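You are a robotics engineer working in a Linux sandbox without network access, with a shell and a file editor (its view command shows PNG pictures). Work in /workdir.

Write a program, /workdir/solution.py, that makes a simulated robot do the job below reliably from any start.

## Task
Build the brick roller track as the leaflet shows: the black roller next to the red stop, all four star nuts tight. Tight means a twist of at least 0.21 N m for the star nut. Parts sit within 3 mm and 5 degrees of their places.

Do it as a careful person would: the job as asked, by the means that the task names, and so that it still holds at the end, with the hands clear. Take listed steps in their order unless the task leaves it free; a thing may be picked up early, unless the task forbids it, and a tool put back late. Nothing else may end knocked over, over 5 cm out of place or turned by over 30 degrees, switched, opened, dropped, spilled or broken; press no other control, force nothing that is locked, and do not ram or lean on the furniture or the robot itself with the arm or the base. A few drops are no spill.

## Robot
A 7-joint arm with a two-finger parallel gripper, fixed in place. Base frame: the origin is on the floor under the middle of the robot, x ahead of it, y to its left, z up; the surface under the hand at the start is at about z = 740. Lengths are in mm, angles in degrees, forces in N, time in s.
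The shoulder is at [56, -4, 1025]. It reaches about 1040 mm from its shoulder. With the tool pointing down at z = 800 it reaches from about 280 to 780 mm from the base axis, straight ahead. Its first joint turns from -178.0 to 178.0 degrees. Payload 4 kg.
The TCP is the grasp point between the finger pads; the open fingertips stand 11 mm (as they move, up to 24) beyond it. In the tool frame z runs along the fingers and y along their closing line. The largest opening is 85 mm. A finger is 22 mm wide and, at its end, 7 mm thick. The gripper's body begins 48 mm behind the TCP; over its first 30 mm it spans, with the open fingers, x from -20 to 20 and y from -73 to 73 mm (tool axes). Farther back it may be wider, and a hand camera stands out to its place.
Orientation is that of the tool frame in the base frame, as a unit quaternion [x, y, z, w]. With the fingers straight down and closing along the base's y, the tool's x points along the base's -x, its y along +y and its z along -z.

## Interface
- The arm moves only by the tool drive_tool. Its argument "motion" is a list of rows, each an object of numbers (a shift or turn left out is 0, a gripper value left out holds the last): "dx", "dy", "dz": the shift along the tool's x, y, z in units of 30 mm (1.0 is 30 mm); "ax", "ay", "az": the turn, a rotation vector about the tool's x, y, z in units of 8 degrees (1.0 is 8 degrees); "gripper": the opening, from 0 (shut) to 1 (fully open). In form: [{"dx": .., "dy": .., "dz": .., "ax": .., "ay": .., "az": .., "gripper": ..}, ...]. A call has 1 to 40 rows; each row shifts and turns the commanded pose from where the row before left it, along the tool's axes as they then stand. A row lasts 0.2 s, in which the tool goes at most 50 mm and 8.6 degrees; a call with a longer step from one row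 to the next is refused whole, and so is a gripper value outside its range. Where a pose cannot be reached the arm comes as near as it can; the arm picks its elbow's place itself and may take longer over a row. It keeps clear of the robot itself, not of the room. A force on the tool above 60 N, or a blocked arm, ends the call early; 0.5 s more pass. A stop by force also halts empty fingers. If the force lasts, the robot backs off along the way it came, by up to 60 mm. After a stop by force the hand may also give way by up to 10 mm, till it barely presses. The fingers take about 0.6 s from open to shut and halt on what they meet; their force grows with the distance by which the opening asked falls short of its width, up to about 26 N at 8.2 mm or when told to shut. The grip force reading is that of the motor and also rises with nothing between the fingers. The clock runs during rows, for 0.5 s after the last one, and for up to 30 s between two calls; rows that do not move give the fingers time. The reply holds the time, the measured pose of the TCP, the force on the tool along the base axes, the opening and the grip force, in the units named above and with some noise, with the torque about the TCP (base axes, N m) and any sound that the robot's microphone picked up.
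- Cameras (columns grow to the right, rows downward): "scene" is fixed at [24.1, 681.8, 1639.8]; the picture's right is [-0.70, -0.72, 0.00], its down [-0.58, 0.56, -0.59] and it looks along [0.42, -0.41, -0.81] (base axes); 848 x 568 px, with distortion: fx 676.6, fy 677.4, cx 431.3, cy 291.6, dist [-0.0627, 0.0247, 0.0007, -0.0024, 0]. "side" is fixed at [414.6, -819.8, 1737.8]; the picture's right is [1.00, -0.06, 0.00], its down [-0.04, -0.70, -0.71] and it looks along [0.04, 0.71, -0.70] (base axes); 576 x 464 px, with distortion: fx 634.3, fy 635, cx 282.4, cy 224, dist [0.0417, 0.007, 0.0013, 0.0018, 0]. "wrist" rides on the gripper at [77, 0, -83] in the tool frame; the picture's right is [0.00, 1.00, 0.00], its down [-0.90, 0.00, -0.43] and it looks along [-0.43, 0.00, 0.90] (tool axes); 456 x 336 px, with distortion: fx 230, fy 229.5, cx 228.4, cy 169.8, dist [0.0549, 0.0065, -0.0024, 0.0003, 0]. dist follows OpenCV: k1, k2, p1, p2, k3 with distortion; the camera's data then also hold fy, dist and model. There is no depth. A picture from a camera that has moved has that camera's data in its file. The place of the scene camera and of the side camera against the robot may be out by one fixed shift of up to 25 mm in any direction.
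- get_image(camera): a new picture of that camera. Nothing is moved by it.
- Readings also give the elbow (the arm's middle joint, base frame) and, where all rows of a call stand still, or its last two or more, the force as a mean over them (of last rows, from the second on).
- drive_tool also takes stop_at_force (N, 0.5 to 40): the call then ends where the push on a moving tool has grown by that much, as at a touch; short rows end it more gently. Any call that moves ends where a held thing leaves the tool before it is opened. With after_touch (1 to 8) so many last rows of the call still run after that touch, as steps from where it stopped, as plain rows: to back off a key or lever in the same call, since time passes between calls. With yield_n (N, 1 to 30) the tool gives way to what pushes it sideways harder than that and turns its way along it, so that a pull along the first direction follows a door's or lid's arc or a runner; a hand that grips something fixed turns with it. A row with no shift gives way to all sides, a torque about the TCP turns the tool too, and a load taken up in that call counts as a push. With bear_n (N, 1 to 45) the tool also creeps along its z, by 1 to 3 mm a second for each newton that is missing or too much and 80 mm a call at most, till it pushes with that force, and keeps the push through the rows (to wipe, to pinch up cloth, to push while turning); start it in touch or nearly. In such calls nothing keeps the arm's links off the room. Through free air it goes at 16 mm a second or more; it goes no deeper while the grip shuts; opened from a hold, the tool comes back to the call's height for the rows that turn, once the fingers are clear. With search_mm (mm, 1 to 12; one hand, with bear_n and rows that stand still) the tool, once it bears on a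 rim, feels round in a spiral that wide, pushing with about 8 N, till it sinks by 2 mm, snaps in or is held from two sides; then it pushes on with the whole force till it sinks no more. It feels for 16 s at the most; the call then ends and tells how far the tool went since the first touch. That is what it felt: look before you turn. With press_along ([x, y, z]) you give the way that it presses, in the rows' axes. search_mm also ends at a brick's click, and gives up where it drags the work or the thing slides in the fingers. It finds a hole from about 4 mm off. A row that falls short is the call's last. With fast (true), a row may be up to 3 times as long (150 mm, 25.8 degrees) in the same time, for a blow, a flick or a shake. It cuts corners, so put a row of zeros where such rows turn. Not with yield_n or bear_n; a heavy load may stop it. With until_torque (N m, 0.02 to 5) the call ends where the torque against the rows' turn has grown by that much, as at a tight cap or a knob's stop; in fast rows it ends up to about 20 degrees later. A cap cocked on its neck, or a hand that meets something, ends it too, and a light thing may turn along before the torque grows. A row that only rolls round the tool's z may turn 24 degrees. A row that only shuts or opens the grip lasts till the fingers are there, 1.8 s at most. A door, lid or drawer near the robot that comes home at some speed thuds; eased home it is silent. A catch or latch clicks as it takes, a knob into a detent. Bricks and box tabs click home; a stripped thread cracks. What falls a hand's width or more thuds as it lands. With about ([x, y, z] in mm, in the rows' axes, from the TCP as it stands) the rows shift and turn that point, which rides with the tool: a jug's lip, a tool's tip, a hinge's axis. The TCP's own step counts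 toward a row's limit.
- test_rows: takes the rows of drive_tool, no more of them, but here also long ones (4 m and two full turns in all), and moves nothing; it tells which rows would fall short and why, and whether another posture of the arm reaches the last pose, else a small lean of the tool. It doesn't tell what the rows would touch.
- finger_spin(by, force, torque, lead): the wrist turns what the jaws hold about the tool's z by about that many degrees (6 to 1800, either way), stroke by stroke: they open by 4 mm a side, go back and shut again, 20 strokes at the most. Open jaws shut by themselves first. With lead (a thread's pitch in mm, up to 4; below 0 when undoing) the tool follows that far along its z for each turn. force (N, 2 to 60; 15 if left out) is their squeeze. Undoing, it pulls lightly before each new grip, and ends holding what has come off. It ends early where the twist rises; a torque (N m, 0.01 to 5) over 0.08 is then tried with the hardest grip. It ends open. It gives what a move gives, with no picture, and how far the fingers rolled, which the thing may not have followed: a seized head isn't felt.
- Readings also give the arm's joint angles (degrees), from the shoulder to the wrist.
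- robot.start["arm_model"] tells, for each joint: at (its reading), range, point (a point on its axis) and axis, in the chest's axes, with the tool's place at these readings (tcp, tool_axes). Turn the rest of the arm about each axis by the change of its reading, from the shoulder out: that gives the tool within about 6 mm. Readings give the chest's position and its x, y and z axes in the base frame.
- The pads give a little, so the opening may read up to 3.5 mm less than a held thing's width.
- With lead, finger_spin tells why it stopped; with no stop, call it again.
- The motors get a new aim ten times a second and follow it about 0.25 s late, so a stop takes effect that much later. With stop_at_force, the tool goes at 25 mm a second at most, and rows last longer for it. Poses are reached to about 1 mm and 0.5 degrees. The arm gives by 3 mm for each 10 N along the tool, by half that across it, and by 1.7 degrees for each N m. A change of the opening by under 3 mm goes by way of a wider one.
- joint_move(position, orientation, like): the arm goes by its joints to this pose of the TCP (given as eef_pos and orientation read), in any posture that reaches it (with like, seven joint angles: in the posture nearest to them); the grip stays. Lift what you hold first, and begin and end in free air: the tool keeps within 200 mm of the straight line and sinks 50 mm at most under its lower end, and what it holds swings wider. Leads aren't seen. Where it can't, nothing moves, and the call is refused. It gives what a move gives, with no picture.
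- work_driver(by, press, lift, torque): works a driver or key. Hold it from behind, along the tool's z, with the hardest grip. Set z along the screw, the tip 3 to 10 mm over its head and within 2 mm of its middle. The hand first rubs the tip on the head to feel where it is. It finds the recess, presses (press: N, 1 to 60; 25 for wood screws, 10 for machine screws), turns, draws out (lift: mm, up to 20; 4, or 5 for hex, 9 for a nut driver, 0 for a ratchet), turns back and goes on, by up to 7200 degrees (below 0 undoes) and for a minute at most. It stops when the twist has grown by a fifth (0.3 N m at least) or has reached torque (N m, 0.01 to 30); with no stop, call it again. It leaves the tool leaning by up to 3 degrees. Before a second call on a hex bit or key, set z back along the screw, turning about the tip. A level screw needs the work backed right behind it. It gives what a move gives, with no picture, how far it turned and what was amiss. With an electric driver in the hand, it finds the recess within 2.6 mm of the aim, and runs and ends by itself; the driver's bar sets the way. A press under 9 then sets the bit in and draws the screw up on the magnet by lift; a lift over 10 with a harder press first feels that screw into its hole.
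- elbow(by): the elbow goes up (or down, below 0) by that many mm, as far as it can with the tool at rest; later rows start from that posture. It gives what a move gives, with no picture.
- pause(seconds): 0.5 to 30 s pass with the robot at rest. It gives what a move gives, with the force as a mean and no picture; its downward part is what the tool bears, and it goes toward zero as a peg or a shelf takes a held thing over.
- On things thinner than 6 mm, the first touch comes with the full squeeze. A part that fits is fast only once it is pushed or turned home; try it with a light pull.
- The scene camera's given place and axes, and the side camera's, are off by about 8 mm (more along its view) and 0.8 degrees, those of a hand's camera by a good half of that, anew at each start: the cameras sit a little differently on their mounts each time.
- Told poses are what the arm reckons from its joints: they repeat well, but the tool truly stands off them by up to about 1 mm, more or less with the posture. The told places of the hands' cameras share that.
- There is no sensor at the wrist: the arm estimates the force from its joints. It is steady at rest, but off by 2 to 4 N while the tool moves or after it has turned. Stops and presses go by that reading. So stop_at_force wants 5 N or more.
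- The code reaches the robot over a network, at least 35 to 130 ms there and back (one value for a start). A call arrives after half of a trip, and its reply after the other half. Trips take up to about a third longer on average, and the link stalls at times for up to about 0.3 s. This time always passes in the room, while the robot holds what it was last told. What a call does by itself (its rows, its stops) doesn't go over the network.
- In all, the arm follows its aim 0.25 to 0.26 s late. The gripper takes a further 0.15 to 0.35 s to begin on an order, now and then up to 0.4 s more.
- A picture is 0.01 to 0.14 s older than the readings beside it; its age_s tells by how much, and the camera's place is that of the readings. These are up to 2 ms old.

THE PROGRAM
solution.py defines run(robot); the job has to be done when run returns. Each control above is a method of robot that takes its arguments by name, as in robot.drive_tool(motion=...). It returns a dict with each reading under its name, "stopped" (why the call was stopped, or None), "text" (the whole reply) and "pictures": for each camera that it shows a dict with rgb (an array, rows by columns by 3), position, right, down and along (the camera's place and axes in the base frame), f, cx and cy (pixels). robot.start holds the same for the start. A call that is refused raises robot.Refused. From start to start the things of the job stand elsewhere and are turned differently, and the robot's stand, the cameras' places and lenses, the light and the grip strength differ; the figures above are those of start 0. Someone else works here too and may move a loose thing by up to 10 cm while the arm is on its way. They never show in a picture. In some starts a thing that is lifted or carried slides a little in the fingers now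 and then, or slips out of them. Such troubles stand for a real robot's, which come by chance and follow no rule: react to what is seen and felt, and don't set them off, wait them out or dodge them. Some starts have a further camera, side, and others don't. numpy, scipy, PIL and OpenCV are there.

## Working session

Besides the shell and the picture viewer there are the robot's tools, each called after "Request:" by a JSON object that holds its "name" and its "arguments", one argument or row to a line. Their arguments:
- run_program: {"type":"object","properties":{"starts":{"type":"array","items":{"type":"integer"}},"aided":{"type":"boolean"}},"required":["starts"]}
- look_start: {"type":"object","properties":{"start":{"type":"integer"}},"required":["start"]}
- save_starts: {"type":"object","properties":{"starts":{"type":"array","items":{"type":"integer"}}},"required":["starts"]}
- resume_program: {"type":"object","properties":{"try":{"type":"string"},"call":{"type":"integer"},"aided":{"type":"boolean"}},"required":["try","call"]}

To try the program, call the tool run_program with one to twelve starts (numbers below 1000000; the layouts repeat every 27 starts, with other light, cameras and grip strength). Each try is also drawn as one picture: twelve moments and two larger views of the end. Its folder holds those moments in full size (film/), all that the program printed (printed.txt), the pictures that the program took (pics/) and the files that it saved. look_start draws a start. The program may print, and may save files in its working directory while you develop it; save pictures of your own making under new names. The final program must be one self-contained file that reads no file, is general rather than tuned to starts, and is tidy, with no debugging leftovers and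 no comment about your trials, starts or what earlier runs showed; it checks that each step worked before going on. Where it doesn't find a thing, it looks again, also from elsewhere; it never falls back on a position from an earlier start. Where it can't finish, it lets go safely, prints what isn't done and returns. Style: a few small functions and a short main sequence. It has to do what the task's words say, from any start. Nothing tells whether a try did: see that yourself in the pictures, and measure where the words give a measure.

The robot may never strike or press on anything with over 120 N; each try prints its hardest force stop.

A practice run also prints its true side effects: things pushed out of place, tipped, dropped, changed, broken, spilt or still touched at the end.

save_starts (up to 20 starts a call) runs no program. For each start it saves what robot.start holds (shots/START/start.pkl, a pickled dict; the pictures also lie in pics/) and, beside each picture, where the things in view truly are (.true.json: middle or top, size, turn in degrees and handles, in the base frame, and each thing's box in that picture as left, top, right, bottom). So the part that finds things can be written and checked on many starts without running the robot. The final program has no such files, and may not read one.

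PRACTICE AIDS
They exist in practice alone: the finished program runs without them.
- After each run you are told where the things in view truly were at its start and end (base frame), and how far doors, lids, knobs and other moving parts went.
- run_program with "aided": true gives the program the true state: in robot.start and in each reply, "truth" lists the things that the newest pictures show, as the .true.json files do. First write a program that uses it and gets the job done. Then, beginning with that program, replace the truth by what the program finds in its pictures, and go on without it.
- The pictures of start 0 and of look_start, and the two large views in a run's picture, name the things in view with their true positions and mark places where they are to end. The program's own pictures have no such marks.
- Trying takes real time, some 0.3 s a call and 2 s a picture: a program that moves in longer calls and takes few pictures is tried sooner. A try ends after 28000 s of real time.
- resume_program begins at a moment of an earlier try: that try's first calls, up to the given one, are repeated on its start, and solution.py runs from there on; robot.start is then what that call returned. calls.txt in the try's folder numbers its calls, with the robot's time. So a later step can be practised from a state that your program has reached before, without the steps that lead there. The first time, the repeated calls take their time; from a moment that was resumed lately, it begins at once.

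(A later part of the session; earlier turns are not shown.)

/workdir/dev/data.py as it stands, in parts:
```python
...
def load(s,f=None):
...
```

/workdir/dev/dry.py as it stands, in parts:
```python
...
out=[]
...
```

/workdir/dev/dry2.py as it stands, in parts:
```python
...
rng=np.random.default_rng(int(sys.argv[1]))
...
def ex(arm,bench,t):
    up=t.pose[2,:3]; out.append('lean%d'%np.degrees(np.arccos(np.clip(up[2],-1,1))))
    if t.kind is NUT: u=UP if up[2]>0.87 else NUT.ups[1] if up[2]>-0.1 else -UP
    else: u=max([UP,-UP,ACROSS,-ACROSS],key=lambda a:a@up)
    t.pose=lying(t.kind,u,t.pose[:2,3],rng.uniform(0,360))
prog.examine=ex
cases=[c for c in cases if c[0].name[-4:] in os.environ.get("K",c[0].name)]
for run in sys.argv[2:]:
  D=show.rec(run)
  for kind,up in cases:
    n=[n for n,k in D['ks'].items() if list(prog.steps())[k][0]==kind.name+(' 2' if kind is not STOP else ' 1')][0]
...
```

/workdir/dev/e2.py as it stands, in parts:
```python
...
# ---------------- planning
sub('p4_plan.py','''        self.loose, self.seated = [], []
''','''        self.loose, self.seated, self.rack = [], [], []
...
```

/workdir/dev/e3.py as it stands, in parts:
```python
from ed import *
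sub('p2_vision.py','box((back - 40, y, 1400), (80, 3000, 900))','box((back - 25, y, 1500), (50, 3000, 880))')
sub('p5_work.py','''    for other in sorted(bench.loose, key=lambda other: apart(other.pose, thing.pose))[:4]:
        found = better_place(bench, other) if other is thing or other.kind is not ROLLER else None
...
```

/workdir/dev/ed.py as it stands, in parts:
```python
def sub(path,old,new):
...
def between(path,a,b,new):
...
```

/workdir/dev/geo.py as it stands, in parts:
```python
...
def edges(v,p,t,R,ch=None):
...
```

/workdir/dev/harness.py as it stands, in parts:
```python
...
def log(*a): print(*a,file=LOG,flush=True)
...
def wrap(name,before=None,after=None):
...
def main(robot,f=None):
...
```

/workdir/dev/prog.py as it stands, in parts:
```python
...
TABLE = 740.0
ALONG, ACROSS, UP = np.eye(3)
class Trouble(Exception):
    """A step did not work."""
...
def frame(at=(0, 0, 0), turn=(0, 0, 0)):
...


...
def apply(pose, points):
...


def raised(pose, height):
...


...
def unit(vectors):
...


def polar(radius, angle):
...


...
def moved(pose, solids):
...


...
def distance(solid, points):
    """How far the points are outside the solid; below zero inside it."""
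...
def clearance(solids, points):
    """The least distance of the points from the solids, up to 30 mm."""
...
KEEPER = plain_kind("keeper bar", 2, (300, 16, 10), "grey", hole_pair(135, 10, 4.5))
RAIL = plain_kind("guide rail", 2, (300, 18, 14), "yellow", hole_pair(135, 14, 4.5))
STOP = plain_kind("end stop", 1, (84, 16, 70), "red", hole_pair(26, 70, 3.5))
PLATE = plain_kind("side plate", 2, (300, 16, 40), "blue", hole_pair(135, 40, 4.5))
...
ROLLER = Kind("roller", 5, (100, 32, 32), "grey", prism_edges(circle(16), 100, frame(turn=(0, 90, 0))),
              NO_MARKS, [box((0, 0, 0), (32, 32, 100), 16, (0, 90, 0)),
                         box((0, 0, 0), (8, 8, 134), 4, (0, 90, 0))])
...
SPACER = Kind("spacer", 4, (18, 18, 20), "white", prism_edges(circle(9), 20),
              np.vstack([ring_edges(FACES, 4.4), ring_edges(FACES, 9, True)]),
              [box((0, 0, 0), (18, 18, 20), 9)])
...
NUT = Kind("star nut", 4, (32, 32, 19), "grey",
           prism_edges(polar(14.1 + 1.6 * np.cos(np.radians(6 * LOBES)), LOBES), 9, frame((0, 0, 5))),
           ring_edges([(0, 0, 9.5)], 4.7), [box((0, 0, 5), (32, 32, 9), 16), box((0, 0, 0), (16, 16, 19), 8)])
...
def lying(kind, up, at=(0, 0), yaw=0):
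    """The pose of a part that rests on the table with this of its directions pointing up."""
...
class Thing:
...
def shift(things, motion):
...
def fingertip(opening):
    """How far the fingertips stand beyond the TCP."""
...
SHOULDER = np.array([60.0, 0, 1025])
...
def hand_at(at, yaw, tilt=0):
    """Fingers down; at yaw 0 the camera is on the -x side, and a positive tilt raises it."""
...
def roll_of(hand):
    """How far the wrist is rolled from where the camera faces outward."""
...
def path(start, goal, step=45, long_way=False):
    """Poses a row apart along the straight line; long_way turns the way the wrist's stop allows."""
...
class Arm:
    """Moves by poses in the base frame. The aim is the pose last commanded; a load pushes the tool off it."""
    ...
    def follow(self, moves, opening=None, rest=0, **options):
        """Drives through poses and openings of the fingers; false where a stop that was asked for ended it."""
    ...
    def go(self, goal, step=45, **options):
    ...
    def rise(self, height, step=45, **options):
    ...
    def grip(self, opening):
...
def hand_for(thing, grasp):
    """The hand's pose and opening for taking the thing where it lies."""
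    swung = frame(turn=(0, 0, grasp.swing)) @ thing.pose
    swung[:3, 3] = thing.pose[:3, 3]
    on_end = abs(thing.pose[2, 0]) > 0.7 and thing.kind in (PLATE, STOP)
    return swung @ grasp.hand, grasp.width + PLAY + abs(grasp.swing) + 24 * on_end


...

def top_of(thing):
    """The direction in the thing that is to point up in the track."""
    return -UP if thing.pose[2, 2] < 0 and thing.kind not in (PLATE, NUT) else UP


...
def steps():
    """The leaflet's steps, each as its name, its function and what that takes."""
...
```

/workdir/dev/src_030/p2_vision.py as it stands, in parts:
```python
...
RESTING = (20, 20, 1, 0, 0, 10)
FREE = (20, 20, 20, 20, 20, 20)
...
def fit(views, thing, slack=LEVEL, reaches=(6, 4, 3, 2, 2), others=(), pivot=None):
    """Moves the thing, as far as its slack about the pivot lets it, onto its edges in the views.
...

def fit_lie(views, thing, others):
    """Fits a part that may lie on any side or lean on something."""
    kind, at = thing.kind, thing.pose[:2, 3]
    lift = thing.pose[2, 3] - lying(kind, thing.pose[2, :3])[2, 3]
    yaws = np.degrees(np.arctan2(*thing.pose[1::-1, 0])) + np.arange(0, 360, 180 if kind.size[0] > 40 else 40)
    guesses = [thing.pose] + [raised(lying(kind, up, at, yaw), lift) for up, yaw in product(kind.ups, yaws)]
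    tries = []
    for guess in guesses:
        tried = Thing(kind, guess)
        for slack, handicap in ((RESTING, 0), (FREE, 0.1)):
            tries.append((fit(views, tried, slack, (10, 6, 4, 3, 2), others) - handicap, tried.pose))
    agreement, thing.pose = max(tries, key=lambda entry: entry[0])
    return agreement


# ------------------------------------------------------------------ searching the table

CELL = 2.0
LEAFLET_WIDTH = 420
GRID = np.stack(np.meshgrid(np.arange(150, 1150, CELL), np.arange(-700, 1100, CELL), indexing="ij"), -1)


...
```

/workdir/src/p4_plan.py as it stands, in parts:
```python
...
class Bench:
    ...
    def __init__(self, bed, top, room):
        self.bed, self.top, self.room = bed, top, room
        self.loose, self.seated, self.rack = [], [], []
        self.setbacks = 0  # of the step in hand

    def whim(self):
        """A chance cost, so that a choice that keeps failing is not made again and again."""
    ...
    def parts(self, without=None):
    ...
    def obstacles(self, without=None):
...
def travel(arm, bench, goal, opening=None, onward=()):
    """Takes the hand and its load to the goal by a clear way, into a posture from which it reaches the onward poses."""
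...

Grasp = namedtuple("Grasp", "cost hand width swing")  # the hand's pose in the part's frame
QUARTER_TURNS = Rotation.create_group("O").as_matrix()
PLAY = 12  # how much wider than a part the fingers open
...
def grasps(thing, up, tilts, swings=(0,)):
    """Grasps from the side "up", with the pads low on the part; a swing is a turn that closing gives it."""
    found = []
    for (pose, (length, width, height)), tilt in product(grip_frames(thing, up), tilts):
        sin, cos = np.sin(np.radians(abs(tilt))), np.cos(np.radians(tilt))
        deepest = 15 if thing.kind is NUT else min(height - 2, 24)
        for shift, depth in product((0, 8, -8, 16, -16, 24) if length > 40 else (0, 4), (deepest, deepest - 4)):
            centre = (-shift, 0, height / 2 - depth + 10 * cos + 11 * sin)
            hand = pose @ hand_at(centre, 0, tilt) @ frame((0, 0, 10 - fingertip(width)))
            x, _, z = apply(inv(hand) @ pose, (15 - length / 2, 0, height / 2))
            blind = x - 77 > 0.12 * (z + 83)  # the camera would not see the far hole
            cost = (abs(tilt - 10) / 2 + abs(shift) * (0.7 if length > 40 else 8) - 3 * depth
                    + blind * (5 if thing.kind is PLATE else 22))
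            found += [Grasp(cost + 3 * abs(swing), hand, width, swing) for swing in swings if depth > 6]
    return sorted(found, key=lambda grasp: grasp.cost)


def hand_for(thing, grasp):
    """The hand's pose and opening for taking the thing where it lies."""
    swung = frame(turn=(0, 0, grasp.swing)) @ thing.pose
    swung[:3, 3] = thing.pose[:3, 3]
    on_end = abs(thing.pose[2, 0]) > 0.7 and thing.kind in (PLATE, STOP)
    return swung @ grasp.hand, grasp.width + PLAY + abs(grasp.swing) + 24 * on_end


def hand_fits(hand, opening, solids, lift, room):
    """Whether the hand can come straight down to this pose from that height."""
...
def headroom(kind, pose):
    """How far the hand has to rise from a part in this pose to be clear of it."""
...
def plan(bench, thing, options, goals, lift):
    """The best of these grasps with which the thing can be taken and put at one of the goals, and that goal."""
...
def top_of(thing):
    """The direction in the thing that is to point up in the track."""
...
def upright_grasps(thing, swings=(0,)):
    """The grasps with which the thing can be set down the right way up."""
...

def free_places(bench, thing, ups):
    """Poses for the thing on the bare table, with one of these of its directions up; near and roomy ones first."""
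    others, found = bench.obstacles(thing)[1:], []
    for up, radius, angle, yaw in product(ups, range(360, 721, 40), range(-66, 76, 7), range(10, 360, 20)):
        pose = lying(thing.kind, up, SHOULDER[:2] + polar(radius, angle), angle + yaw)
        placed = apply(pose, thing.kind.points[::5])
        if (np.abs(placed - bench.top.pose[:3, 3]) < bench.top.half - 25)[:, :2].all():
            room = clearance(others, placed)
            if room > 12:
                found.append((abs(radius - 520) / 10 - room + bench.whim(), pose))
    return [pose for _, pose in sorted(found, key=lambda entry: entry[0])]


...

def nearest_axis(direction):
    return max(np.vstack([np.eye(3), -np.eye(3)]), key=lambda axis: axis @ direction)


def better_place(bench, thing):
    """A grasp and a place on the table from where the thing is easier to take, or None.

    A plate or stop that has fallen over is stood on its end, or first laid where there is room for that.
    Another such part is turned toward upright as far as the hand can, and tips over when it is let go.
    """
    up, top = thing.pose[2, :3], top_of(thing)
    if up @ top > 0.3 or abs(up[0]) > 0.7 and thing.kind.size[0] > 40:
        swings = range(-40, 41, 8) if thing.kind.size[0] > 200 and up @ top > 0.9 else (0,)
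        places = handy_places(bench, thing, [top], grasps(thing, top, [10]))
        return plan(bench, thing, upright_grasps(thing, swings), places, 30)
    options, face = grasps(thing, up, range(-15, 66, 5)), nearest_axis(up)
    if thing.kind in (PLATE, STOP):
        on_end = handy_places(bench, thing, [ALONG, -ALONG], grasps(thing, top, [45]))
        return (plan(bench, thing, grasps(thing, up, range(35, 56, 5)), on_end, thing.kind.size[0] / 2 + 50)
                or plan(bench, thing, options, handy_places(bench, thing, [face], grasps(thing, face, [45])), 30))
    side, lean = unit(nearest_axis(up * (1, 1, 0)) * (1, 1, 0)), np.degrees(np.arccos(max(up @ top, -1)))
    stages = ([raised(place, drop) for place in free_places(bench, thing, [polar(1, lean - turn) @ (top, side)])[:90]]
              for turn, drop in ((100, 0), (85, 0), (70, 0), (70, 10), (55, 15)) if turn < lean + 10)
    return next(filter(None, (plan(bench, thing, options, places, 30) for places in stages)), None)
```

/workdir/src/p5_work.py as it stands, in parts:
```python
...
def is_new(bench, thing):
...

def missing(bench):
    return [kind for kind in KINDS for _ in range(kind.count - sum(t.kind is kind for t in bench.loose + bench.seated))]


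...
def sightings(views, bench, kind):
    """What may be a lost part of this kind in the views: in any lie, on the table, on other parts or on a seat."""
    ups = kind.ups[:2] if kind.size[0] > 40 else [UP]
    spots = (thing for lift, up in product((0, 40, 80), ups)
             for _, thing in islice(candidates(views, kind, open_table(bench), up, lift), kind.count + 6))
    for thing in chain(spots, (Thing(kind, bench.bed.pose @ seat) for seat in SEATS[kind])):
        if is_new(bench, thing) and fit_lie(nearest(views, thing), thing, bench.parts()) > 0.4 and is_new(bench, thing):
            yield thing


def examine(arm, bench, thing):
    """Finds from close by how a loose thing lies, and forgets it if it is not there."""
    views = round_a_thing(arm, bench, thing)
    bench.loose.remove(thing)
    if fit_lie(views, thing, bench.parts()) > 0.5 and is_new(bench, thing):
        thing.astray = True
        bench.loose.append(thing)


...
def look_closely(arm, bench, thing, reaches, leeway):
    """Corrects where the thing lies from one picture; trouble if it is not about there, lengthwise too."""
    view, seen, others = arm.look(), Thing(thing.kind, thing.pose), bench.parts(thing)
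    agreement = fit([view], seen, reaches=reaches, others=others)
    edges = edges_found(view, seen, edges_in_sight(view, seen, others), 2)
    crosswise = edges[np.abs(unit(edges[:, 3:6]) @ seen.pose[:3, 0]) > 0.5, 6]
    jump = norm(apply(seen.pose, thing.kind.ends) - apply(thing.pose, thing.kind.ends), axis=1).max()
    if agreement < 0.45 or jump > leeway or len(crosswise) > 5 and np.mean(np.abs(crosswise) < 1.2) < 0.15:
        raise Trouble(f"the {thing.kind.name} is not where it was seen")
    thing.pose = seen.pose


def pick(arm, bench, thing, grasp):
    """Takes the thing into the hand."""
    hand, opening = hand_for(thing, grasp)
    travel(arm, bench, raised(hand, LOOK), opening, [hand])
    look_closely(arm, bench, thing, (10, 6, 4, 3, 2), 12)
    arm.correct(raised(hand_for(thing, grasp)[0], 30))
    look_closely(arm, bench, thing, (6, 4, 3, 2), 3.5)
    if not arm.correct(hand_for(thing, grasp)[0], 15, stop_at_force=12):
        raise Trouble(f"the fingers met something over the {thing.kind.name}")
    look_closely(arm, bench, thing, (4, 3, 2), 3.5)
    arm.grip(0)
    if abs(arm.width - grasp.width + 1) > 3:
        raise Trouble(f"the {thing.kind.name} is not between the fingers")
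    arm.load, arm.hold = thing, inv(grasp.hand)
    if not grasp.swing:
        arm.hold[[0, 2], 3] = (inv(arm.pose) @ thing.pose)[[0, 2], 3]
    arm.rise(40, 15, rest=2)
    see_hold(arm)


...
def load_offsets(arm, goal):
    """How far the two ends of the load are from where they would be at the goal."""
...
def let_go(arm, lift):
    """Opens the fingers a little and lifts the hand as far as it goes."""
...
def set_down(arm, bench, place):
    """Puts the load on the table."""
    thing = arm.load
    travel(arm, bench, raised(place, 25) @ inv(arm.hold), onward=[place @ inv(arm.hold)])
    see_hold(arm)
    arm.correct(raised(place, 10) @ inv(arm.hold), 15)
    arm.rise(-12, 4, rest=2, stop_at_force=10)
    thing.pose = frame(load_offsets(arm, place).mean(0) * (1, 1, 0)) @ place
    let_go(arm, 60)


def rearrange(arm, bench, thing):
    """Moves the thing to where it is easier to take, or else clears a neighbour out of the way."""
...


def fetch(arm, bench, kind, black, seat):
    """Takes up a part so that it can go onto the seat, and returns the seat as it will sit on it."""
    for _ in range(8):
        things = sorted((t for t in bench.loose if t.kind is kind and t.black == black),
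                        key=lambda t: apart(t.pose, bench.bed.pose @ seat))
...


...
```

View /workdir/runs/032_start5/film.png

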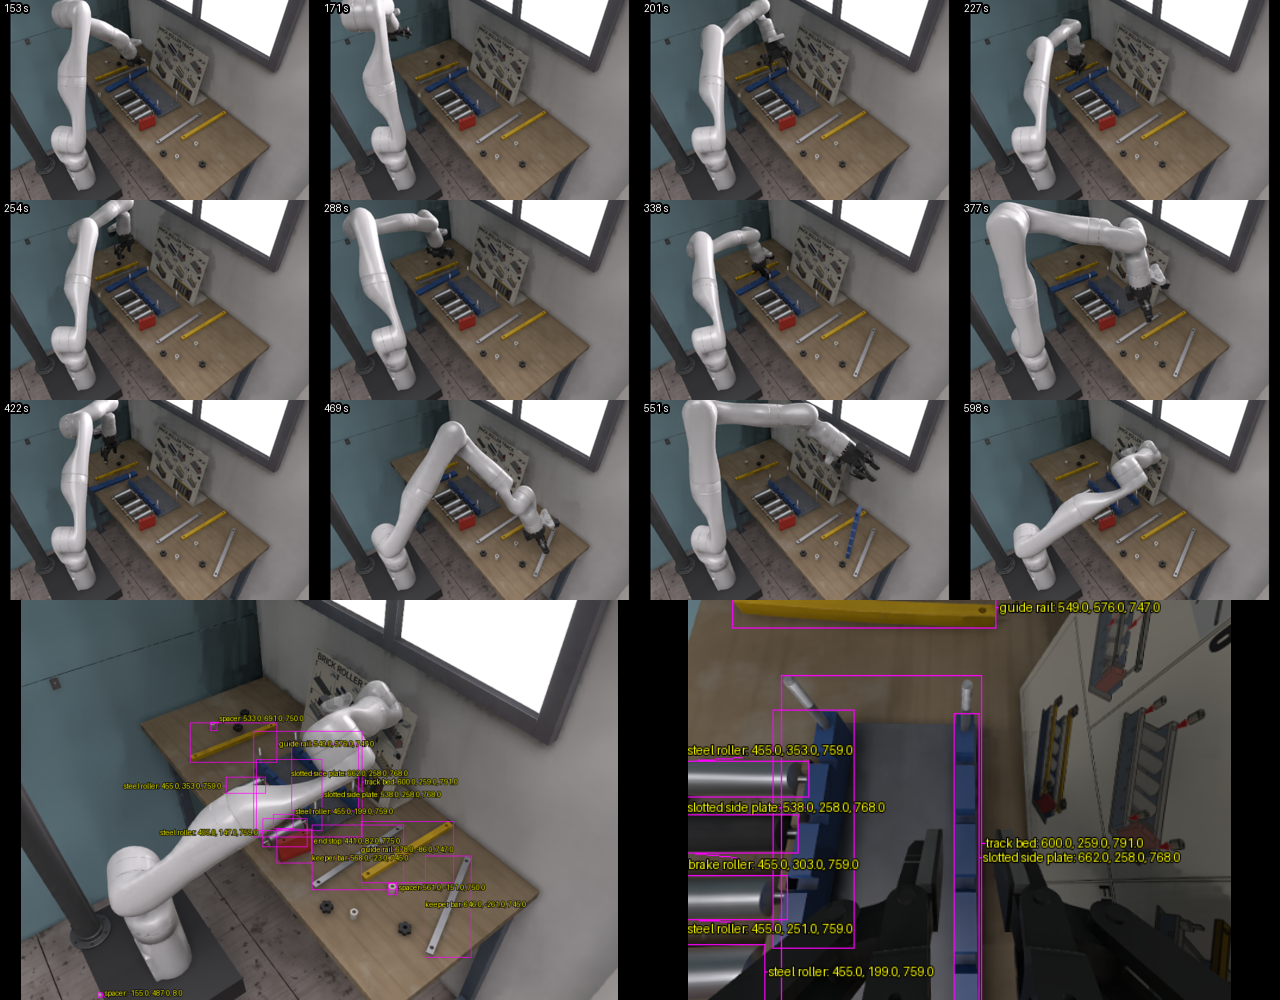

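```bash
cd /workdir/dev; cat > /tmp/e.py <<'E'
from ed import *
# lengthwise guesses
between('p2_vision.py','def fit_lie(','# ------------------------------------------------------------------ searching','''def fit_lie(views, thing, others):
    """Fits a part that may lie on any side or lean on something; a long one may also lie farther along."""
    def best_of(guesses):
        tries = []
        for guess in guesses:
            tried = Thing(kind, guess)
            for slack, handicap in ((RESTING, 0), (FREE, 0.1)):
                tries.append((fit(views, tried, slack, (10, 6, 4, 3, 2), others) - handicap, tried.pose))
        return max(tries, key=lambda entry: entry[0])

    kind, at = thing.kind, thing.pose[:2, 3]
    lift = thing.pose[2, 3] - lying(kind, thing.pose[2, :3])[2, 3]
    yaws = np.degrees(np.arctan2(*thing.pose[1::-1, 0])) + np.arange(0, 360, 180 if kind.size[0] > 40 else 40)
    agreement, thing.pose = best_of([thing.pose] + [raised(lying(kind, up, at, yaw), lift)
                                                    for up, yaw in product(kind.ups, yaws)])
    if kind.size[0] > 200 and agreement > 0.3:
        agreement, thing.pose = best_of(thing.pose @ frame(ALONG * along) for along in range(-52, 53, 13))
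    return agreement


''')
sub('p5_work.py',"""    crosswise = edges[np.abs(unit(edges[:, 3:6]) @ seen.pose[:3, 0]) > 0.5, 6]
""","""    at_the_ends = np.abs(apply(inv(seen.pose), edges[:, :3])[:, 0]) > thing.kind.size[0] / 2 - 25
    crosswise = edges[at_the_ends & (np.abs(unit(edges[:, 3:6]) @ seen.pose[:3, 0]) > 0.5), 6]
""")
sub('p5_work.py','''def missing(bench):''','''def rests(bench, thing, leeway):
    """Whether a new thing could lie there: on something, and not in the table."""
    points = apply(thing.pose, thing.kind.points)
    return is_new(bench, thing) and points[:, 2].min() > TABLE - leeway and clearance(bench.obstacles(), points) < leeway


def missing(bench):''')
sub('p5_work.py',"""bench.parts()) > 0.4 and is_new(bench, thing):""","""bench.parts()) > 0.4 and rests(bench, thing, 10):""")
sub('p5_work.py',"""bench.parts()) > 0.5 and is_new(bench, thing):""","""bench.parts()) > 0.5 and rests(bench, thing, 4):""")
sub('p5_work.py',"""    thing.pose = frame(load_offsets(arm, place).mean(0) * (1, 1, 0)) @ place
    let_go(arm, 60)
""","""    thing.pose = frame(load_offsets(arm, place).mean(0) * (1, 1, 0)) @ place
    let_go(arm, headroom(thing.kind, place))
""")
between('p5_work.py','def rearrange(','def fetch(','''def shift_to(arm, bench, thing, grasp, place):
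    pick(arm, bench, thing, grasp)
    set_down(arm, bench, place)
    if grasp.rough or np.abs(place[2, :3]).max() < 0.999:
        examine(arm, bench, thing)


def drag(arm, bench, thing, hand, way):
    """Sets the shut fingertips on the thing and draws it along the table."""
    travel(arm, bench, raised(hand, 25), 0, [hand, frame(way) @ hand])
    arm.rise(-32, 4, rest=2, stop_at_force=8)
    pressed = raised(arm.pose, -4)
    arm.aim = arm.pose
    arm.follow([pressed, *path(pressed, frame(way) @ pressed, 5)], rest=3, stop_at_force=35)
    shift([thing], frame((arm.pose - pressed)[:3, 3] * (1, 1, 0) / (2 if rolls(thing) else 1)))
    arm.go(arm.pose, rest=2)
    arm.rise(40, 10, rest=2)
    examine(arm, bench, thing)


def rearrange(arm, bench, thing):
    """Moves the thing to where it is easier to take, or else clears a neighbour out of the way."""
    if found := better_place(bench, thing):
        return shift_to(arm, bench, thing, *found)
    ways = ways_out(bench, thing)
    if found := way_to_drag(bench, thing, (way for way in ways if is_handy(
            bench, thing, frame(way) @ thing.pose, grasps(thing, thing.pose[2, :3], (10, 45))[::5]))):
        return drag(arm, bench, thing, *found)
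    points = apply(thing.pose, thing.kind.points)
    gaps = {other: distance(other.solids[0], points).min() for other in bench.loose
            if other is not thing and other.kind is not ROLLER and other not in bench.cleared}
    for other in sorted(gaps, key=gaps.get):
        if found := gaps[other] < 120 and better_place(bench, other):
            bench.cleared.append(other)
            return shift_to(arm, bench, other, *found)
    if found := way_to_drag(bench, thing, ways):
        return drag(arm, bench, thing, *found)
    raise Trouble(f"the {thing.kind.name} cannot be taken where it lies")


''')
sub('p5_work.py',"""    if abs(arm.width - grasp.width + 1) > 3:
""","""    if arm.width < 10 if grasp.rough else abs(arm.width - grasp.width + 1) > 3:
""")
sub('p5_work.py',"""    for _ in range(8):
        things =""","""    bench.cleared = []
    for _ in range(10):
        things =""")
sub('p4_plan.py',"self.loose, self.seated, self.rack = [], [], []","self.loose, self.seated, self.rack = [], [], []\n        self.cleared = []  # the neighbours that were moved aside for the part in hand")
sub('p4_plan.py','''Grasp = namedtuple("Grasp", "cost hand width swing")  # the hand's pose in the part's frame
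''','''# The hand's pose in the part's frame; a swing is a turn that closing gives the part, and a rough grasp may turn it any way.
Grasp = namedtuple("Grasp", "cost hand width swing rough", defaults=(0, False))
''')
sub('p4_plan.py','''    """Grasps from the side "up", with the pads low on the part; a swing is a turn that closing gives it."""''','''    """Grasps from the side "up", with the pads low on the part."""''')
sub('p4_plan.py','''def hand_for(thing, grasp):''','''def rough_grasps(thing):
    """Grasps round a small part from any side, however it lies."""
    size = norm(thing.kind.size[1:])
    return [Grasp(tilt, inv(thing.pose) @ hand_at(thing.pose[:3, 3] + 6 * UP, yaw, tilt) @ frame((0, 0, 8 - fingertip(size))),
                  size, rough=True) for tilt, yaw in product(range(10, 66, 10), range(0, 360, 20))]


def hand_for(thing, grasp):''')
between('p4_plan.py','def free_places(','def nearest_axis(','''def on_the_table(bench, points):
    return (np.abs(points - bench.top.pose[:3, 3]) < bench.top.half - 25)[:, :2].all()


def place_cost(bench, pose, room):
    """Roomy places within easy reach are the best."""
    return abs(norm(pose[:2, 3] - SHOULDER[:2]) - 520) / 10 - room + bench.whim()


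def free_places(bench, thing, ups):
    """Poses for the thing on the bare table, with one of these of its directions up; the best first."""
    others, found = bench.obstacles(thing)[1:], []
    for up, radius, angle, yaw in product(ups, range(360, 721, 40), range(-66, 76, 7), range(10, 360, 20)):
        pose = lying(thing.kind, up, SHOULDER[:2] + polar(radius, angle), angle + yaw)
        placed = apply(pose, thing.kind.points[::5])
        if on_the_table(bench, placed) and (room := clearance(others, placed)) > 12:
            found.append((place_cost(bench, pose, room), pose))
    return [pose for _, pose in sorted(found, key=lambda entry: entry[0])]


def is_handy(bench, thing, pose, options):
    """Whether one of these grasps would fit if the thing lay there."""
    solids = bench.obstacles(thing) + moved(pose, thing.kind.solids)
    return any(hand_fits(pose @ grasp.hand, grasp.width + PLAY, solids, headroom(thing.kind, pose), 1.5)
               for grasp in options)


def handy_places(bench, thing, ups, options):
    return list(islice((pose for pose in free_places(bench, thing, ups) if is_handy(bench, thing, pose, options[:12])), 150))


''')
between('p4_plan.py','def better_place(',None,'''def moves_toward_upright(bench, thing):
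    """Sets of grasps, places and the height to clear there that would make the thing easier to take, the best first.

    A plate or stop that has fallen over is stood on its end. Another such part is turned toward upright
    as far as the hand can, and tips over when it is let go. Failing that, it is laid where there is room.
    """
    kind, up, top = thing.kind, thing.pose[2, :3], top_of(thing)
    face, options = nearest_axis(up), grasps(thing, up, range(-15, 66, 5))
    if up @ top > 0.3 or abs(up[0]) > 0.7 and kind.size[0] > 40:
        swings = range(-40, 41, 8) if kind.size[0] > 90 and up @ top > 0.9 else (0,)
        yield upright_grasps(thing, swings), handy_places(bench, thing, [top], grasps(thing, top, [10])), 30
    elif kind in (PLATE, STOP):
        on_end = handy_places(bench, thing, [ALONG, -ALONG], grasps(thing, top, [45]))
        yield grasps(thing, up, range(35, 56, 5)), on_end, kind.size[0] / 2 + 50
        yield options, handy_places(bench, thing, [face], grasps(thing, face, [45])), 30
    else:
        side, lean = nearest_axis(up * (1, 1, 0)), np.degrees(np.arccos(max(up @ top, -1)))
        for turn, drop in ((100, 0), (85, 0), (70, 0), (70, 10), (55, 15)):
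            if turn < lean + 10:
                places = free_places(bench, thing, [polar(1, lean - turn) @ (top, side)])[:90]
                yield options, [raised(place, drop) for place in places], 30
    if kind.size[0] < 40:
        yield rough_grasps(thing), [raised(place, 4) for place in free_places(bench, thing, [up])[:90]], 30


def better_place(bench, thing):
    """A grasp and a place on the table from where the thing is easier to take, or None."""
    return next(filter(None, (plan(bench, thing, *move) for move in moves_toward_upright(bench, thing))), None)


def rolls(thing):
    return thing.kind is ROLLER or thing.kind is SPACER and abs(thing.pose[2, 2]) < 0.7


def ways_out(bench, thing):
    """The level shifts by which the thing can be drawn without meeting anything, the best first."""
    others, points, found = bench.obstacles(thing)[1:], apply(thing.pose, thing.kind.points), []
    least = min(clearance(others, points), 3) - 1
    for length, angle in product((15,) if rolls(thing) else (25, 50, 80), range(0, 360, 20)):
        way = np.r_[polar(length, angle), 0]
        rooms = [clearance(others, points + share * way) for share in np.linspace(0.2, 1, 5)]
        if min(rooms) > least and on_the_table(bench, points + way):
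            found.append((place_cost(bench, frame(way) @ thing.pose, rooms[-1]), way))
    return [way for _, way in sorted(found, key=lambda entry: entry[0])]


def way_to_drag(bench, thing, ways):
    """A pose of the shut hand on top of the thing, and its way for the first of these shifts that it can make."""
    others, half = bench.obstacles(thing), thing.kind.size[0] / 2
    for way in ways:
        way = way * (2 if rolls(thing) else 1)
        for tilt, along, yaw in product(range(0, 61, 15), (0, 0.4 * half, -0.4 * half), range(0, 360, 30)):
            spot = apply(thing.pose, ALONG * along)
            top = next(h for h in range(60, -1, -1) if clearance(thing.solids, (spot + h * UP)[None]) < 1)
            hand = hand_at(spot + (top + 11 * np.sin(np.radians(tilt))) * UP, yaw, tilt) @ frame((0, 0, -fingertip(0)))
            if roll_of(hand) < 110 and all(hand_fits(frame(share * way) @ hand, 0, others, 40, 2) for share in (0, 0.5, 1)):
                return hand, way
    return None
''')
E
PYTHONPATH=. python3 /tmp/e.py; sh build.sh
python3 - <<'E'
s=open('dry2.py').read()
s=s.replace("prog.examine=ex\n","prog.examine=ex\ndef dg(arm,bench,t,hand,way):\n    travel(arm,bench,raised(hand,25),0); out.append('drag%d%s'%(tilt(hand),way[:2].round())); shift([t],frame(way/(2 if rolls(t) else 1)))\nprog.drag=dg\n")
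s=s.replace("t.pose=lying(t.kind,u,t.pose[:2,3],rng.uniform(0,360))","t.pose=lying(t.kind,u,t.pose[:2,3],np.degrees(np.arctan2(t.pose[1,0],t.pose[0,0])))")
open('dry2.py','w').write(s)
E
unset K; (python3 dry2.py 1 030_start3 030_start10 > o1.txt 2>&1 &); python3 dry2.py 2 030_start7 030_start16; sleep 45; cat o1.txt; python3 --version
```

```text
030_start7 side plate [0. 1. 0.] [607. 414.] 2s pl35 ->[643, -350, 890] U pl45
030_start7 side plate [-0. -1. -0.] [615. 412.] 2s pl35 ->[643, -350, 890] U pl45
030_start7 side plate [-0. -0. -1.] [621. 389.] 2s pl35 ->[557, -152, 890] U pl45
030_start7 end stop [0. 1. 0.] [491.  19.] 7s st10 ->[501, -345, 748] st35 ->[459, -21, 782] st45 ->[557, -152, 775] st10
030_start7 guide rail [0. 1. 0.] [602. 513.] 7s ra10 ->[579, -27, 766] lean35 ra0
030_start7 keeper bar [0. 1. 0.] [563. 479.] 6s ba40 ->[677, -371, 764] lean34 ba35
030_start7 spacer [0. 1. 0.] [537. 400.] 7s sp10 ->[470, -320, 752] lean19 sp10
030_start7 star nut [-0. -0. -1.] [ 620. -149.] 13s nu20 ->[470, -320, 756] lean95 nu46
030_start7 star nut [0.   0.87 0.49] [ 713. -128.] 0s nu41
030_start7 star nut [0. 1. 0.] [ 653. -150.] 0s nu25
030_start7 roller [0. 0. 1.] [477.  48.] 0s ro10
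030_start16 side plate [0. 1. 0.] [459. 400.] 9s drag0[ 19. -16.] pl10 ->[501, -345, 748] pl45 ->[456, -396, 890] U pl45
030_start16 side plate [-0. -1. -0.] [480. 400.] 9s drag0[ 19. -16.] pl10 ->[501, -345, 748] pl45 ->[456, -396, 890] U pl45
030_start16 side plate [-0. -0. -1.] [473. 385.] 3s pl35 ->[380, -410, 890] U pl45
030_start16 end stop [0. 1. 0.] [394. -51.] 8s st5 ->[506, -268, 748] st45 ->[356, -378, 782] st35 ->[380, -410, 775] st10
030_start16 guide rail [0. 1. 0.] [375. 587.] 5s ra10 ->[506, -268, 766] lean34 ra10
030_start16 keeper bar [0. 1. 0.] [486. 426.] 14s ba10 ->[449, 403, 764] lean34 ba15
030_start16 spacer [0. 1. 0.] [ 677. -327.] 5s sp30 ->[380, -410, 752] lean19 sp10
030_start16 star nut [-0. -0. -1.] [563. 550.] 45s nu10 ->[380, -410, 773] lean124 nu20 ->[380, -410, 756] lean95 nu46
030_start16 star nut [0.   0.87 0.49] [542. 530.] 3s nu10 ->[380, -410, 757] lean60 nu46
030_start16 star nut [0. 1. 0.] [500. 538.] 8s nu10 ->[380, -410, 767] lean34 nu46
030_start16 roller [0. 0. 1.] [321.  22.] 1s ro20
030_start3 side plate [0. 1. 0.] [546. 530.] 6s drag0[-19. -16.] pl45 ->[608, -244, 890] U pl45
030_start3 side plate [-0. -1. -0.] [512. 513.] 3s pl45 ->[608, -244, 890] U pl45
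030_start3 side plate [-0. -0. -1.] [564. 492.] 2s pl35 ->[506, -268, 890] U pl45
030_start3 end stop [0. 1. 0.] [412. 130.] 17s sp10 ->[506, -268, 750] drag0[ 38. -32.] st10 ->[499, -195, 748] st35 ->[437, -227, 782] st40 ->[499, -195, 775] st10
030_start3 guide rail [0. 1. 0.] [465. 720.] 5s ra35 ->[535, -212, 766] lean34 ra10
030_start3 keeper bar [0. 1. 0.] [630. 578.] 5s ba20 ->[608, -244, 764] lean35 ba15
030_start3 spacer [0. 1. 0.] [566. 655.] 4s sp25 ->[506, -268, 768] lean34 sp10
030_start3 star nut [-0. -0. -1.] [630. 739.] 17s nu45 ->[506, -268, 773] U lean125 nu20 ->[506, -268, 756] lean95 nu46
030_start3 star nut [0.   0.87 0.49] [698. 774.] 9s drag60[ 40. -69.] nu60 ->[506, -268, 757] lean60 nu41
030_start3 star nut [0. 1. 0.] [693. 752.] 4s nu60 ->[506, -268, 760] U lean89 nu41
030_start3 roller [0. 0. 1.] [462. 125.] 0s ro10
030_start10 side plate [0. 1. 0.] [488. 480.] 2s pl45 ->[506, -268, 890] U pl45
030_start10 side plate [-0. -1. -0.] [452. 490.] 6s pl10 ->[634, -175, 748] pl45 ->[572, -228, 890] U pl45
030_start10 side plate [-0. -0. -1.] [453. 482.] 3s pl35 ->[506, -268, 890] U pl45
030_start10 end stop [0. 1. 0.] [387. 108.] 18s st5 ->[535, -212, 748] st35 ->[407, -271, 782] drag0[80.  0.] drag0[23.  9.] drag0[13. 22.] drag0[-13. -22.] drag0[13. 22.] drag0[-13. -22.] drag0[13. 22.] drag0[-13. -22.] !!the end stop cannot be brought to its seat
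030_start10 guide rail [0. 1. 0.] [605. 674.] 5s ra30 ->[572, -90, 766] lean35 ra10
030_start10 keeper bar [0. 1. 0.] [495. 572.] 8s ba10 ->[535, -212, 764] lean35 ba15
030_start10 spacer [0. 1. 0.] [401. 679.] 4s sp10 ->[506, -268, 768] lean35 sp10
030_start10 star nut [-0. -0. -1.] [386. 826.] 24s nu45 ->[506, -268, 773] lean125 nu20 ->[506, -268, 756] lean95 nu46
030_start10 star nut [0.   0.87 0.49] [351. 834.] 3s nu40 ->[506, -268, 757] lean60 nu31
030_start10 star nut [0. 1. 0.] [417. 708.] 6s nu25 ->[506, -268, 767] lean34 nu46
030_start10 roller [0. 0. 1.] [373. 135.] 0s ro10
Python 3.13.15
```

```bash
cd /workdir/dev; cat > /tmp/e.py <<'E'
from ed import *
between('p4_plan.py','def top_of(','def on_the_table(','''def tops(thing):
    """The directions in the thing that may point up in the track, and do not point down now if there is a choice."""
    return [UP] if thing.kind in (PLATE, NUT) else [top for top in (UP, -UP) if top @ thing.pose[2, :3] > -0.3]


def upright_grasps(thing, tilts=range(0, 66, 5), swings=(0,)):
    """The grasps with which the thing can be set down the right way up."""
    return sorted((grasp for top in tops(thing) for grasp in grasps(thing, top, tilts, swings)), key=lambda grasp: grasp.cost)


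''')
sub('p4_plan.py',"kind, up, top = thing.kind, thing.pose[2, :3], top_of(thing)","kind, up, top = thing.kind, thing.pose[2, :3], tops(thing)[0]")
sub('p4_plan.py',"yield upright_grasps(thing, swings), handy_places(bench, thing, [top], grasps(thing, top, [10])), 30","yield upright_grasps(thing, swings=swings), handy_places(bench, thing, tops(thing), upright_grasps(thing, [10])), 30")
sub('p4_plan.py',"[ALONG, -ALONG], grasps(thing, top, [45]))","[ALONG, -ALONG], upright_grasps(thing, [45]))")
sub('p4_plan.py',"""    return [way for _, way in sorted(found, key=lambda entry: entry[0])]
""","""    return [way for _, way in sorted(found, key=lambda entry: entry[0]) if not on_end(thing)]
""")
sub('p4_plan.py',"""    on_end = abs(thing.pose[2, 0]) > 0.7 and thing.kind in (PLATE, STOP)
    return swung @ grasp.hand, grasp.width + PLAY + abs(grasp.swing) + 24 * on_end
""","""    return swung @ grasp.hand, grasp.width + PLAY + abs(grasp.swing) + 24 * on_end(thing)
""")
sub('p4_plan.py',"def hand_for(thing, grasp):","""def on_end(thing):
    return abs(thing.pose[2, 0]) > 0.7 and thing.kind.size[0] > 40


def hand_for(thing, grasp):""")
sub('p4_plan.py',"if up @ top > 0.3 or abs(up[0]) > 0.7 and kind.size[0] > 40:","if up @ top > 0.3 or on_end(thing):")
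sub('p4_plan.py',"""        on_end = handy_places(""","""        stands = handy_places(""")
sub('p4_plan.py',"range(35, 56, 5)), on_end, kind","range(35, 56, 5)), stands, kind")
E
PYTHONPATH=. python3 /tmp/e.py; sh build.sh; grep -n top_of prog.py
cat >> harness.py <<'E'
def practise(seed,chance,kinds=None,skip_nuts=True,along=0.7):
    """dev only: let go of parts on their way, to practise finding and righting them"""
    rng=np.random.default_rng(seed); follow=Arm.follow; trav=prog.travel; done=set()
    def travel(arm,bench,goal,opening=None,onward=()):
        if not arm.load or S['step'] in done: return trav(arm,bench,goal,opening,onward)
        done.add(S['step'])
        if rng.random()>chance.get(arm.load.kind.name.split()[-1],0): return trav(arm,bench,goal,opening,onward)
        def cut(self,moves,opening=None,rest=0,**o):
            if len(moves)<4 or not rest: return follow(self,moves,opening,rest,**o)
            Arm.follow=follow
            k=int(len(moves)*(rng.random() if rng.random()<along else 0.15*rng.random()))
            if k: follow(self,moves[:k])
            log('DROP',S['step'],k,len(moves),self.pose[:3,3].round())
            follow(self,moves[max(0,k-1):k+3],self.width+10); self.grip(0)
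            raise Trouble('practice drop')
        Arm.follow=cut
        try: return trav(arm,bench,goal,opening,onward)
        finally: Arm.follow=follow
    prog.travel=travel
    if skip_nuts:
        st=list(prog.steps()); st=[s for s in st if 'tight' not in s[0] and 'after star' not in s[0]]; prog.steps=lambda:st
    per=prog.persist
    def persist(arm,bench,step,*a):
        try: return per(arm,bench,step,*a)
        except Trouble:
            print('FAILED',S['step'])
            if a and a[0] in(PLATE,KEEPER,RAIL) : raise
    prog.persist=persist
def quiet():
    prog.print=lambda *a: None if a[0]=='Trouble:' else print(str(a)[:60])
for n in('drag','shift_to'): wrap(n,lambda arm,b,t,x,y,n=n:log(n.upper(),t.kind.name,t.pose[:3,3].round(),'up',t.pose[2,:3].round(2),'->',y.round() if y.ndim==1 else (y[:3,3].round(),y[2,:3].round(2))))
E
cat > practice.py <<'E'
import sys; sys.path.insert(0,'/workdir/dev')
import harness, zlib
def run(robot):
    harness.quiet()
    harness.practise(zlib.crc32(robot.start['pictures']['wrist']['rgb'].tobytes()),dict(plate=.3,stop=.5,roller=.3,bar=.3,spacer=.3,rail=.3,nut=.4))
    harness.main(robot)
E
K="stop spacer" python3 dry2.py 1 030_start3 030_start10;  python3 dry.py 0 1 2 3 4 5 6 7 8 9 10 11 12 13 > o1.txt & python3 dry.py 14 15 16 17 18 19 20 21 22 23 24 25 26 > o2.txt; wait; cat o1.txt o2.txt | cut -c1-220
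```

```text
030_start3 end stop [0. 1. 0.] [471.  95.] 9s st10 ->[471, -247, 748] st35 ->[437, -227, 782] st40 ->[471, -247, 775] st10
030_start3 spacer [0. 1. 0.] [532. 723.] 5s sp30 ->[506, -268, 768] lean34 sp10
030_start10 end stop [0. 1. 0.] [393. 115.] 3s st50 ->[471, -247, 782] st65
030_start10 spacer [0. 1. 0.] [449. 714.] 6s sp45 ->[506, -268, 752] lean19 sp10
0  3s pl0 pl10 st10 ro10 ro0 ro10 ro10 ro10 ba10 ba35 sp10 sp40 sp10 sp10 ra45 ra10 nu10 T10 nu20 T10 nu45 T10 nu10 T10
1 ['star nut'] 2s pl15 pl15 st10 ro10 ro10 ro10 ro10 ro10 ba35 ba15 sp10 sp30 sp10 sp10 ra45 ra15 nu10 T10 nu30 T20 nu10 T10 !!star nut 4: no star nut was found
2  4s pl10 pl10 st10 ro10 ro10 ro10 ro10 ro10 ba35 ba15 sp10 sp10 sp35 U sp40 ra45 ra10 nu10 T10 nu35 T10 nu10 T10 nu10 T10
3 ['star nut'] 2s pl10 pl10 st10 ro10 ro5 ro10 ro10 ro10 ba15 ba35 sp10 sp10 sp35 sp10 ra10 ra40 nu10 T10 nu15 T10 nu10 T10 !!star nut 4: no star nut was found
4  3s pl10 pl10 st10 ro10 ro10 ro10 ro10 ro10 ba15 ba35 sp10 sp10 sp15 sp10 ra45 ra10 nu10 T10 nu15 T10 nu10 T10 nu10 T10
5  3s pl10 pl10 st10 ro10 ro0 ro10 ro10 ro10 ba35 ba15 sp10 sp10 sp25 sp10 ra45 ra10 nu10 T10 nu20 T10 nu40 T10 nu10 T10
6  3s pl10 pl10 st10 ro10 ro10 ro10 ro10 ro10 ba35 ba15 sp10 sp10 sp30 sp10 ra45 ra10 nu10 T10 nu30 T10 nu35 T10 nu10 T10
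7  3s pl10 pl10 st10 ro10 ro0 ro10 ro10 ro10 ba15 ba35 sp10 sp10 sp40 sp10 ra45 ra10 nu10 T10 nu15 T10 nu50 T10 nu10 T10
8  4s pl10 pl10 st10 ro10 ro10 ro10 ro10 ro10 ba10 ba40s8 ->[477, 432, 745] ba35 sp10 sp10 sp10 sp10 ra10 ra45 nu10 T10 nu20 T10 nu10 T10 nu10 T10
9  3s pl10 pl10 st10 ro10 ro10 ro10 ro10 ro10 ba15 ba35 sp10 sp10 sp20 sp10 ra10 ra45 nu10 T10 nu25 T10 nu15 T10 nu10 T10
10  3s pl10 pl10 st10 ro10 ro10 ro10 ro10 ro10 ba10 ba35 sp10 sp10 sp15 sp10 ra10 ra45 nu10 T10 nu50 T10 nu30 T10 nu10 T10
11 ['star nut'] 3s pl10 pl10 st10 ro10 ro10 ro10 ro10 ro10 ba15 ba40 sp10 sp10 sp30 sp10 ra45 ra10 nu10 T10 nu45 T10 nu10 U T10 !!star nut 4: no star nut was found
12  5s pl10 pl0s-8 ->[572, -228, 760] pl10 st10 ro10 ro10 ro10 ro10 ro10 ba35 ba15 sp10 sp15 sp10 sp20 ra50 ra10 nu10 T10 nu25 T20 nu40 T10 nu10 T10
13 ['spacer'] 3s pl10 pl10 st10 ro10 ro10 ro10 ro10 ro10 ba35 ba15 sp10 sp15 sp10 !!spacer 4: no spacer was found ra10 ra40 nu10 T10 nu15 T10 nu10 T10 nu10 T10
14  4s pl15 pl10 st10 ro10 ro10 ro10 ro10 ro10 ba10 ba35 sp10 U sp45 U sp45 sp10 ra10 ra45 nu10 T10 nu10 T10 nu30 T10 nu10 T10
15 ['star nut'] 5s pl10 pl10 st10 ro10 ro10 ro10 ro10 ro10 ba15 ba55s24 ->[560, 518, 745] ba35 sp10 sp10 sp35 sp20 ra10 ra45 nu10 T10 nu25 T10 nu10 T10 !!star nut 4: no star nut was found
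16  4s pl10 pl10 st10 ro10 ro10 ro10 ro10 ro5 ba35 ba10 sp10 sp35 sp30 sp10 ra10 ra10 nu25 T10 nu20 T10 nu10 T10 nu10 T10
17  3s pl10 pl10 st10 ro10 ro10 ro10 ro10 ro10 ba35 ba15 sp10 sp10 sp25 sp10 ra45 ra10 nu10 T10 nu55 T10 nu20 T10 nu10 T10
18 ['spacer'] 3s pl10 pl10 st10 ro10 ro10 ro10 ro10 ro10 ba35 ba15 sp15 sp25 sp10 !!spacer 4: no spacer was found ra45 ra10 nu10 T10 nu45 T10 nu25 T10 nu15 T10
19 ['star nut'] 2s pl10 pl10 st10 ro10 ro10 ro10 ro10 ro10 ba35 ba15 sp10 sp20 sp20 sp10 ra10 ra45 nu10 T10 nu30 T10 nu10 T10 !!star nut 4: no star nut was found
20  3s pl10 pl10 st10 ro10 ro10 ro10 ro10 ro10 ba35 ba10 sp10 sp10 sp25 sp10 ra45 ra10 nu10 T10 nu10 T10 nu30 T10 nu10 T10
21  4s pl10 pl10 st5 ro10 ro10 ro10 ro10 ro5 ba10 ba35 sp10 sp10 sp10 sp10 ra10 ra45 nu10 T10 nu30 T10 nu10 T10 nu10 U T10
22  4s pl10 pl10 st10 ro10 ro10 ro10 ro10 ro10 ba35 ba15 sp10 sp10 U sp10 U sp10 ra45 ra10 nu10 T10 nu20 T10 nu35 T10 nu10 T10
23  3s pl10 pl10 st10 ro10 ro10 ro10 ro10 ro10 ba15 ba35 sp10 sp10 sp10 U sp10 ra10 ra45 nu10 T10 nu25 T10 nu20 T10 nu10 T10
24  3s pl10 pl10 st10 ro10 ro10 ro10 ro10 ro10 ba15 ba30 sp10 sp20 sp10 sp10 ra10 ra45 nu10 T10 nu10 T10 nu40 T10 nu30 T10
25  3s pl10 pl10 st5 ro10 ro10 ro10 ro10 ro10 ba35 ba15 sp10 sp40 sp10 sp10 ra10 ra45 nu10 T10 nu30 T10 nu20 T10 nu10 T10
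26 ['spacer'] 2s pl10 pl25 st10 ro10 ro10 ro10 ro10 ro10 ba35 ba35 sp10 sp15 sp10 !!spacer 4: no spacer was found ra10 ra45 nu10 T10 nu25 T20 nu10 T10 nu10 T10
```

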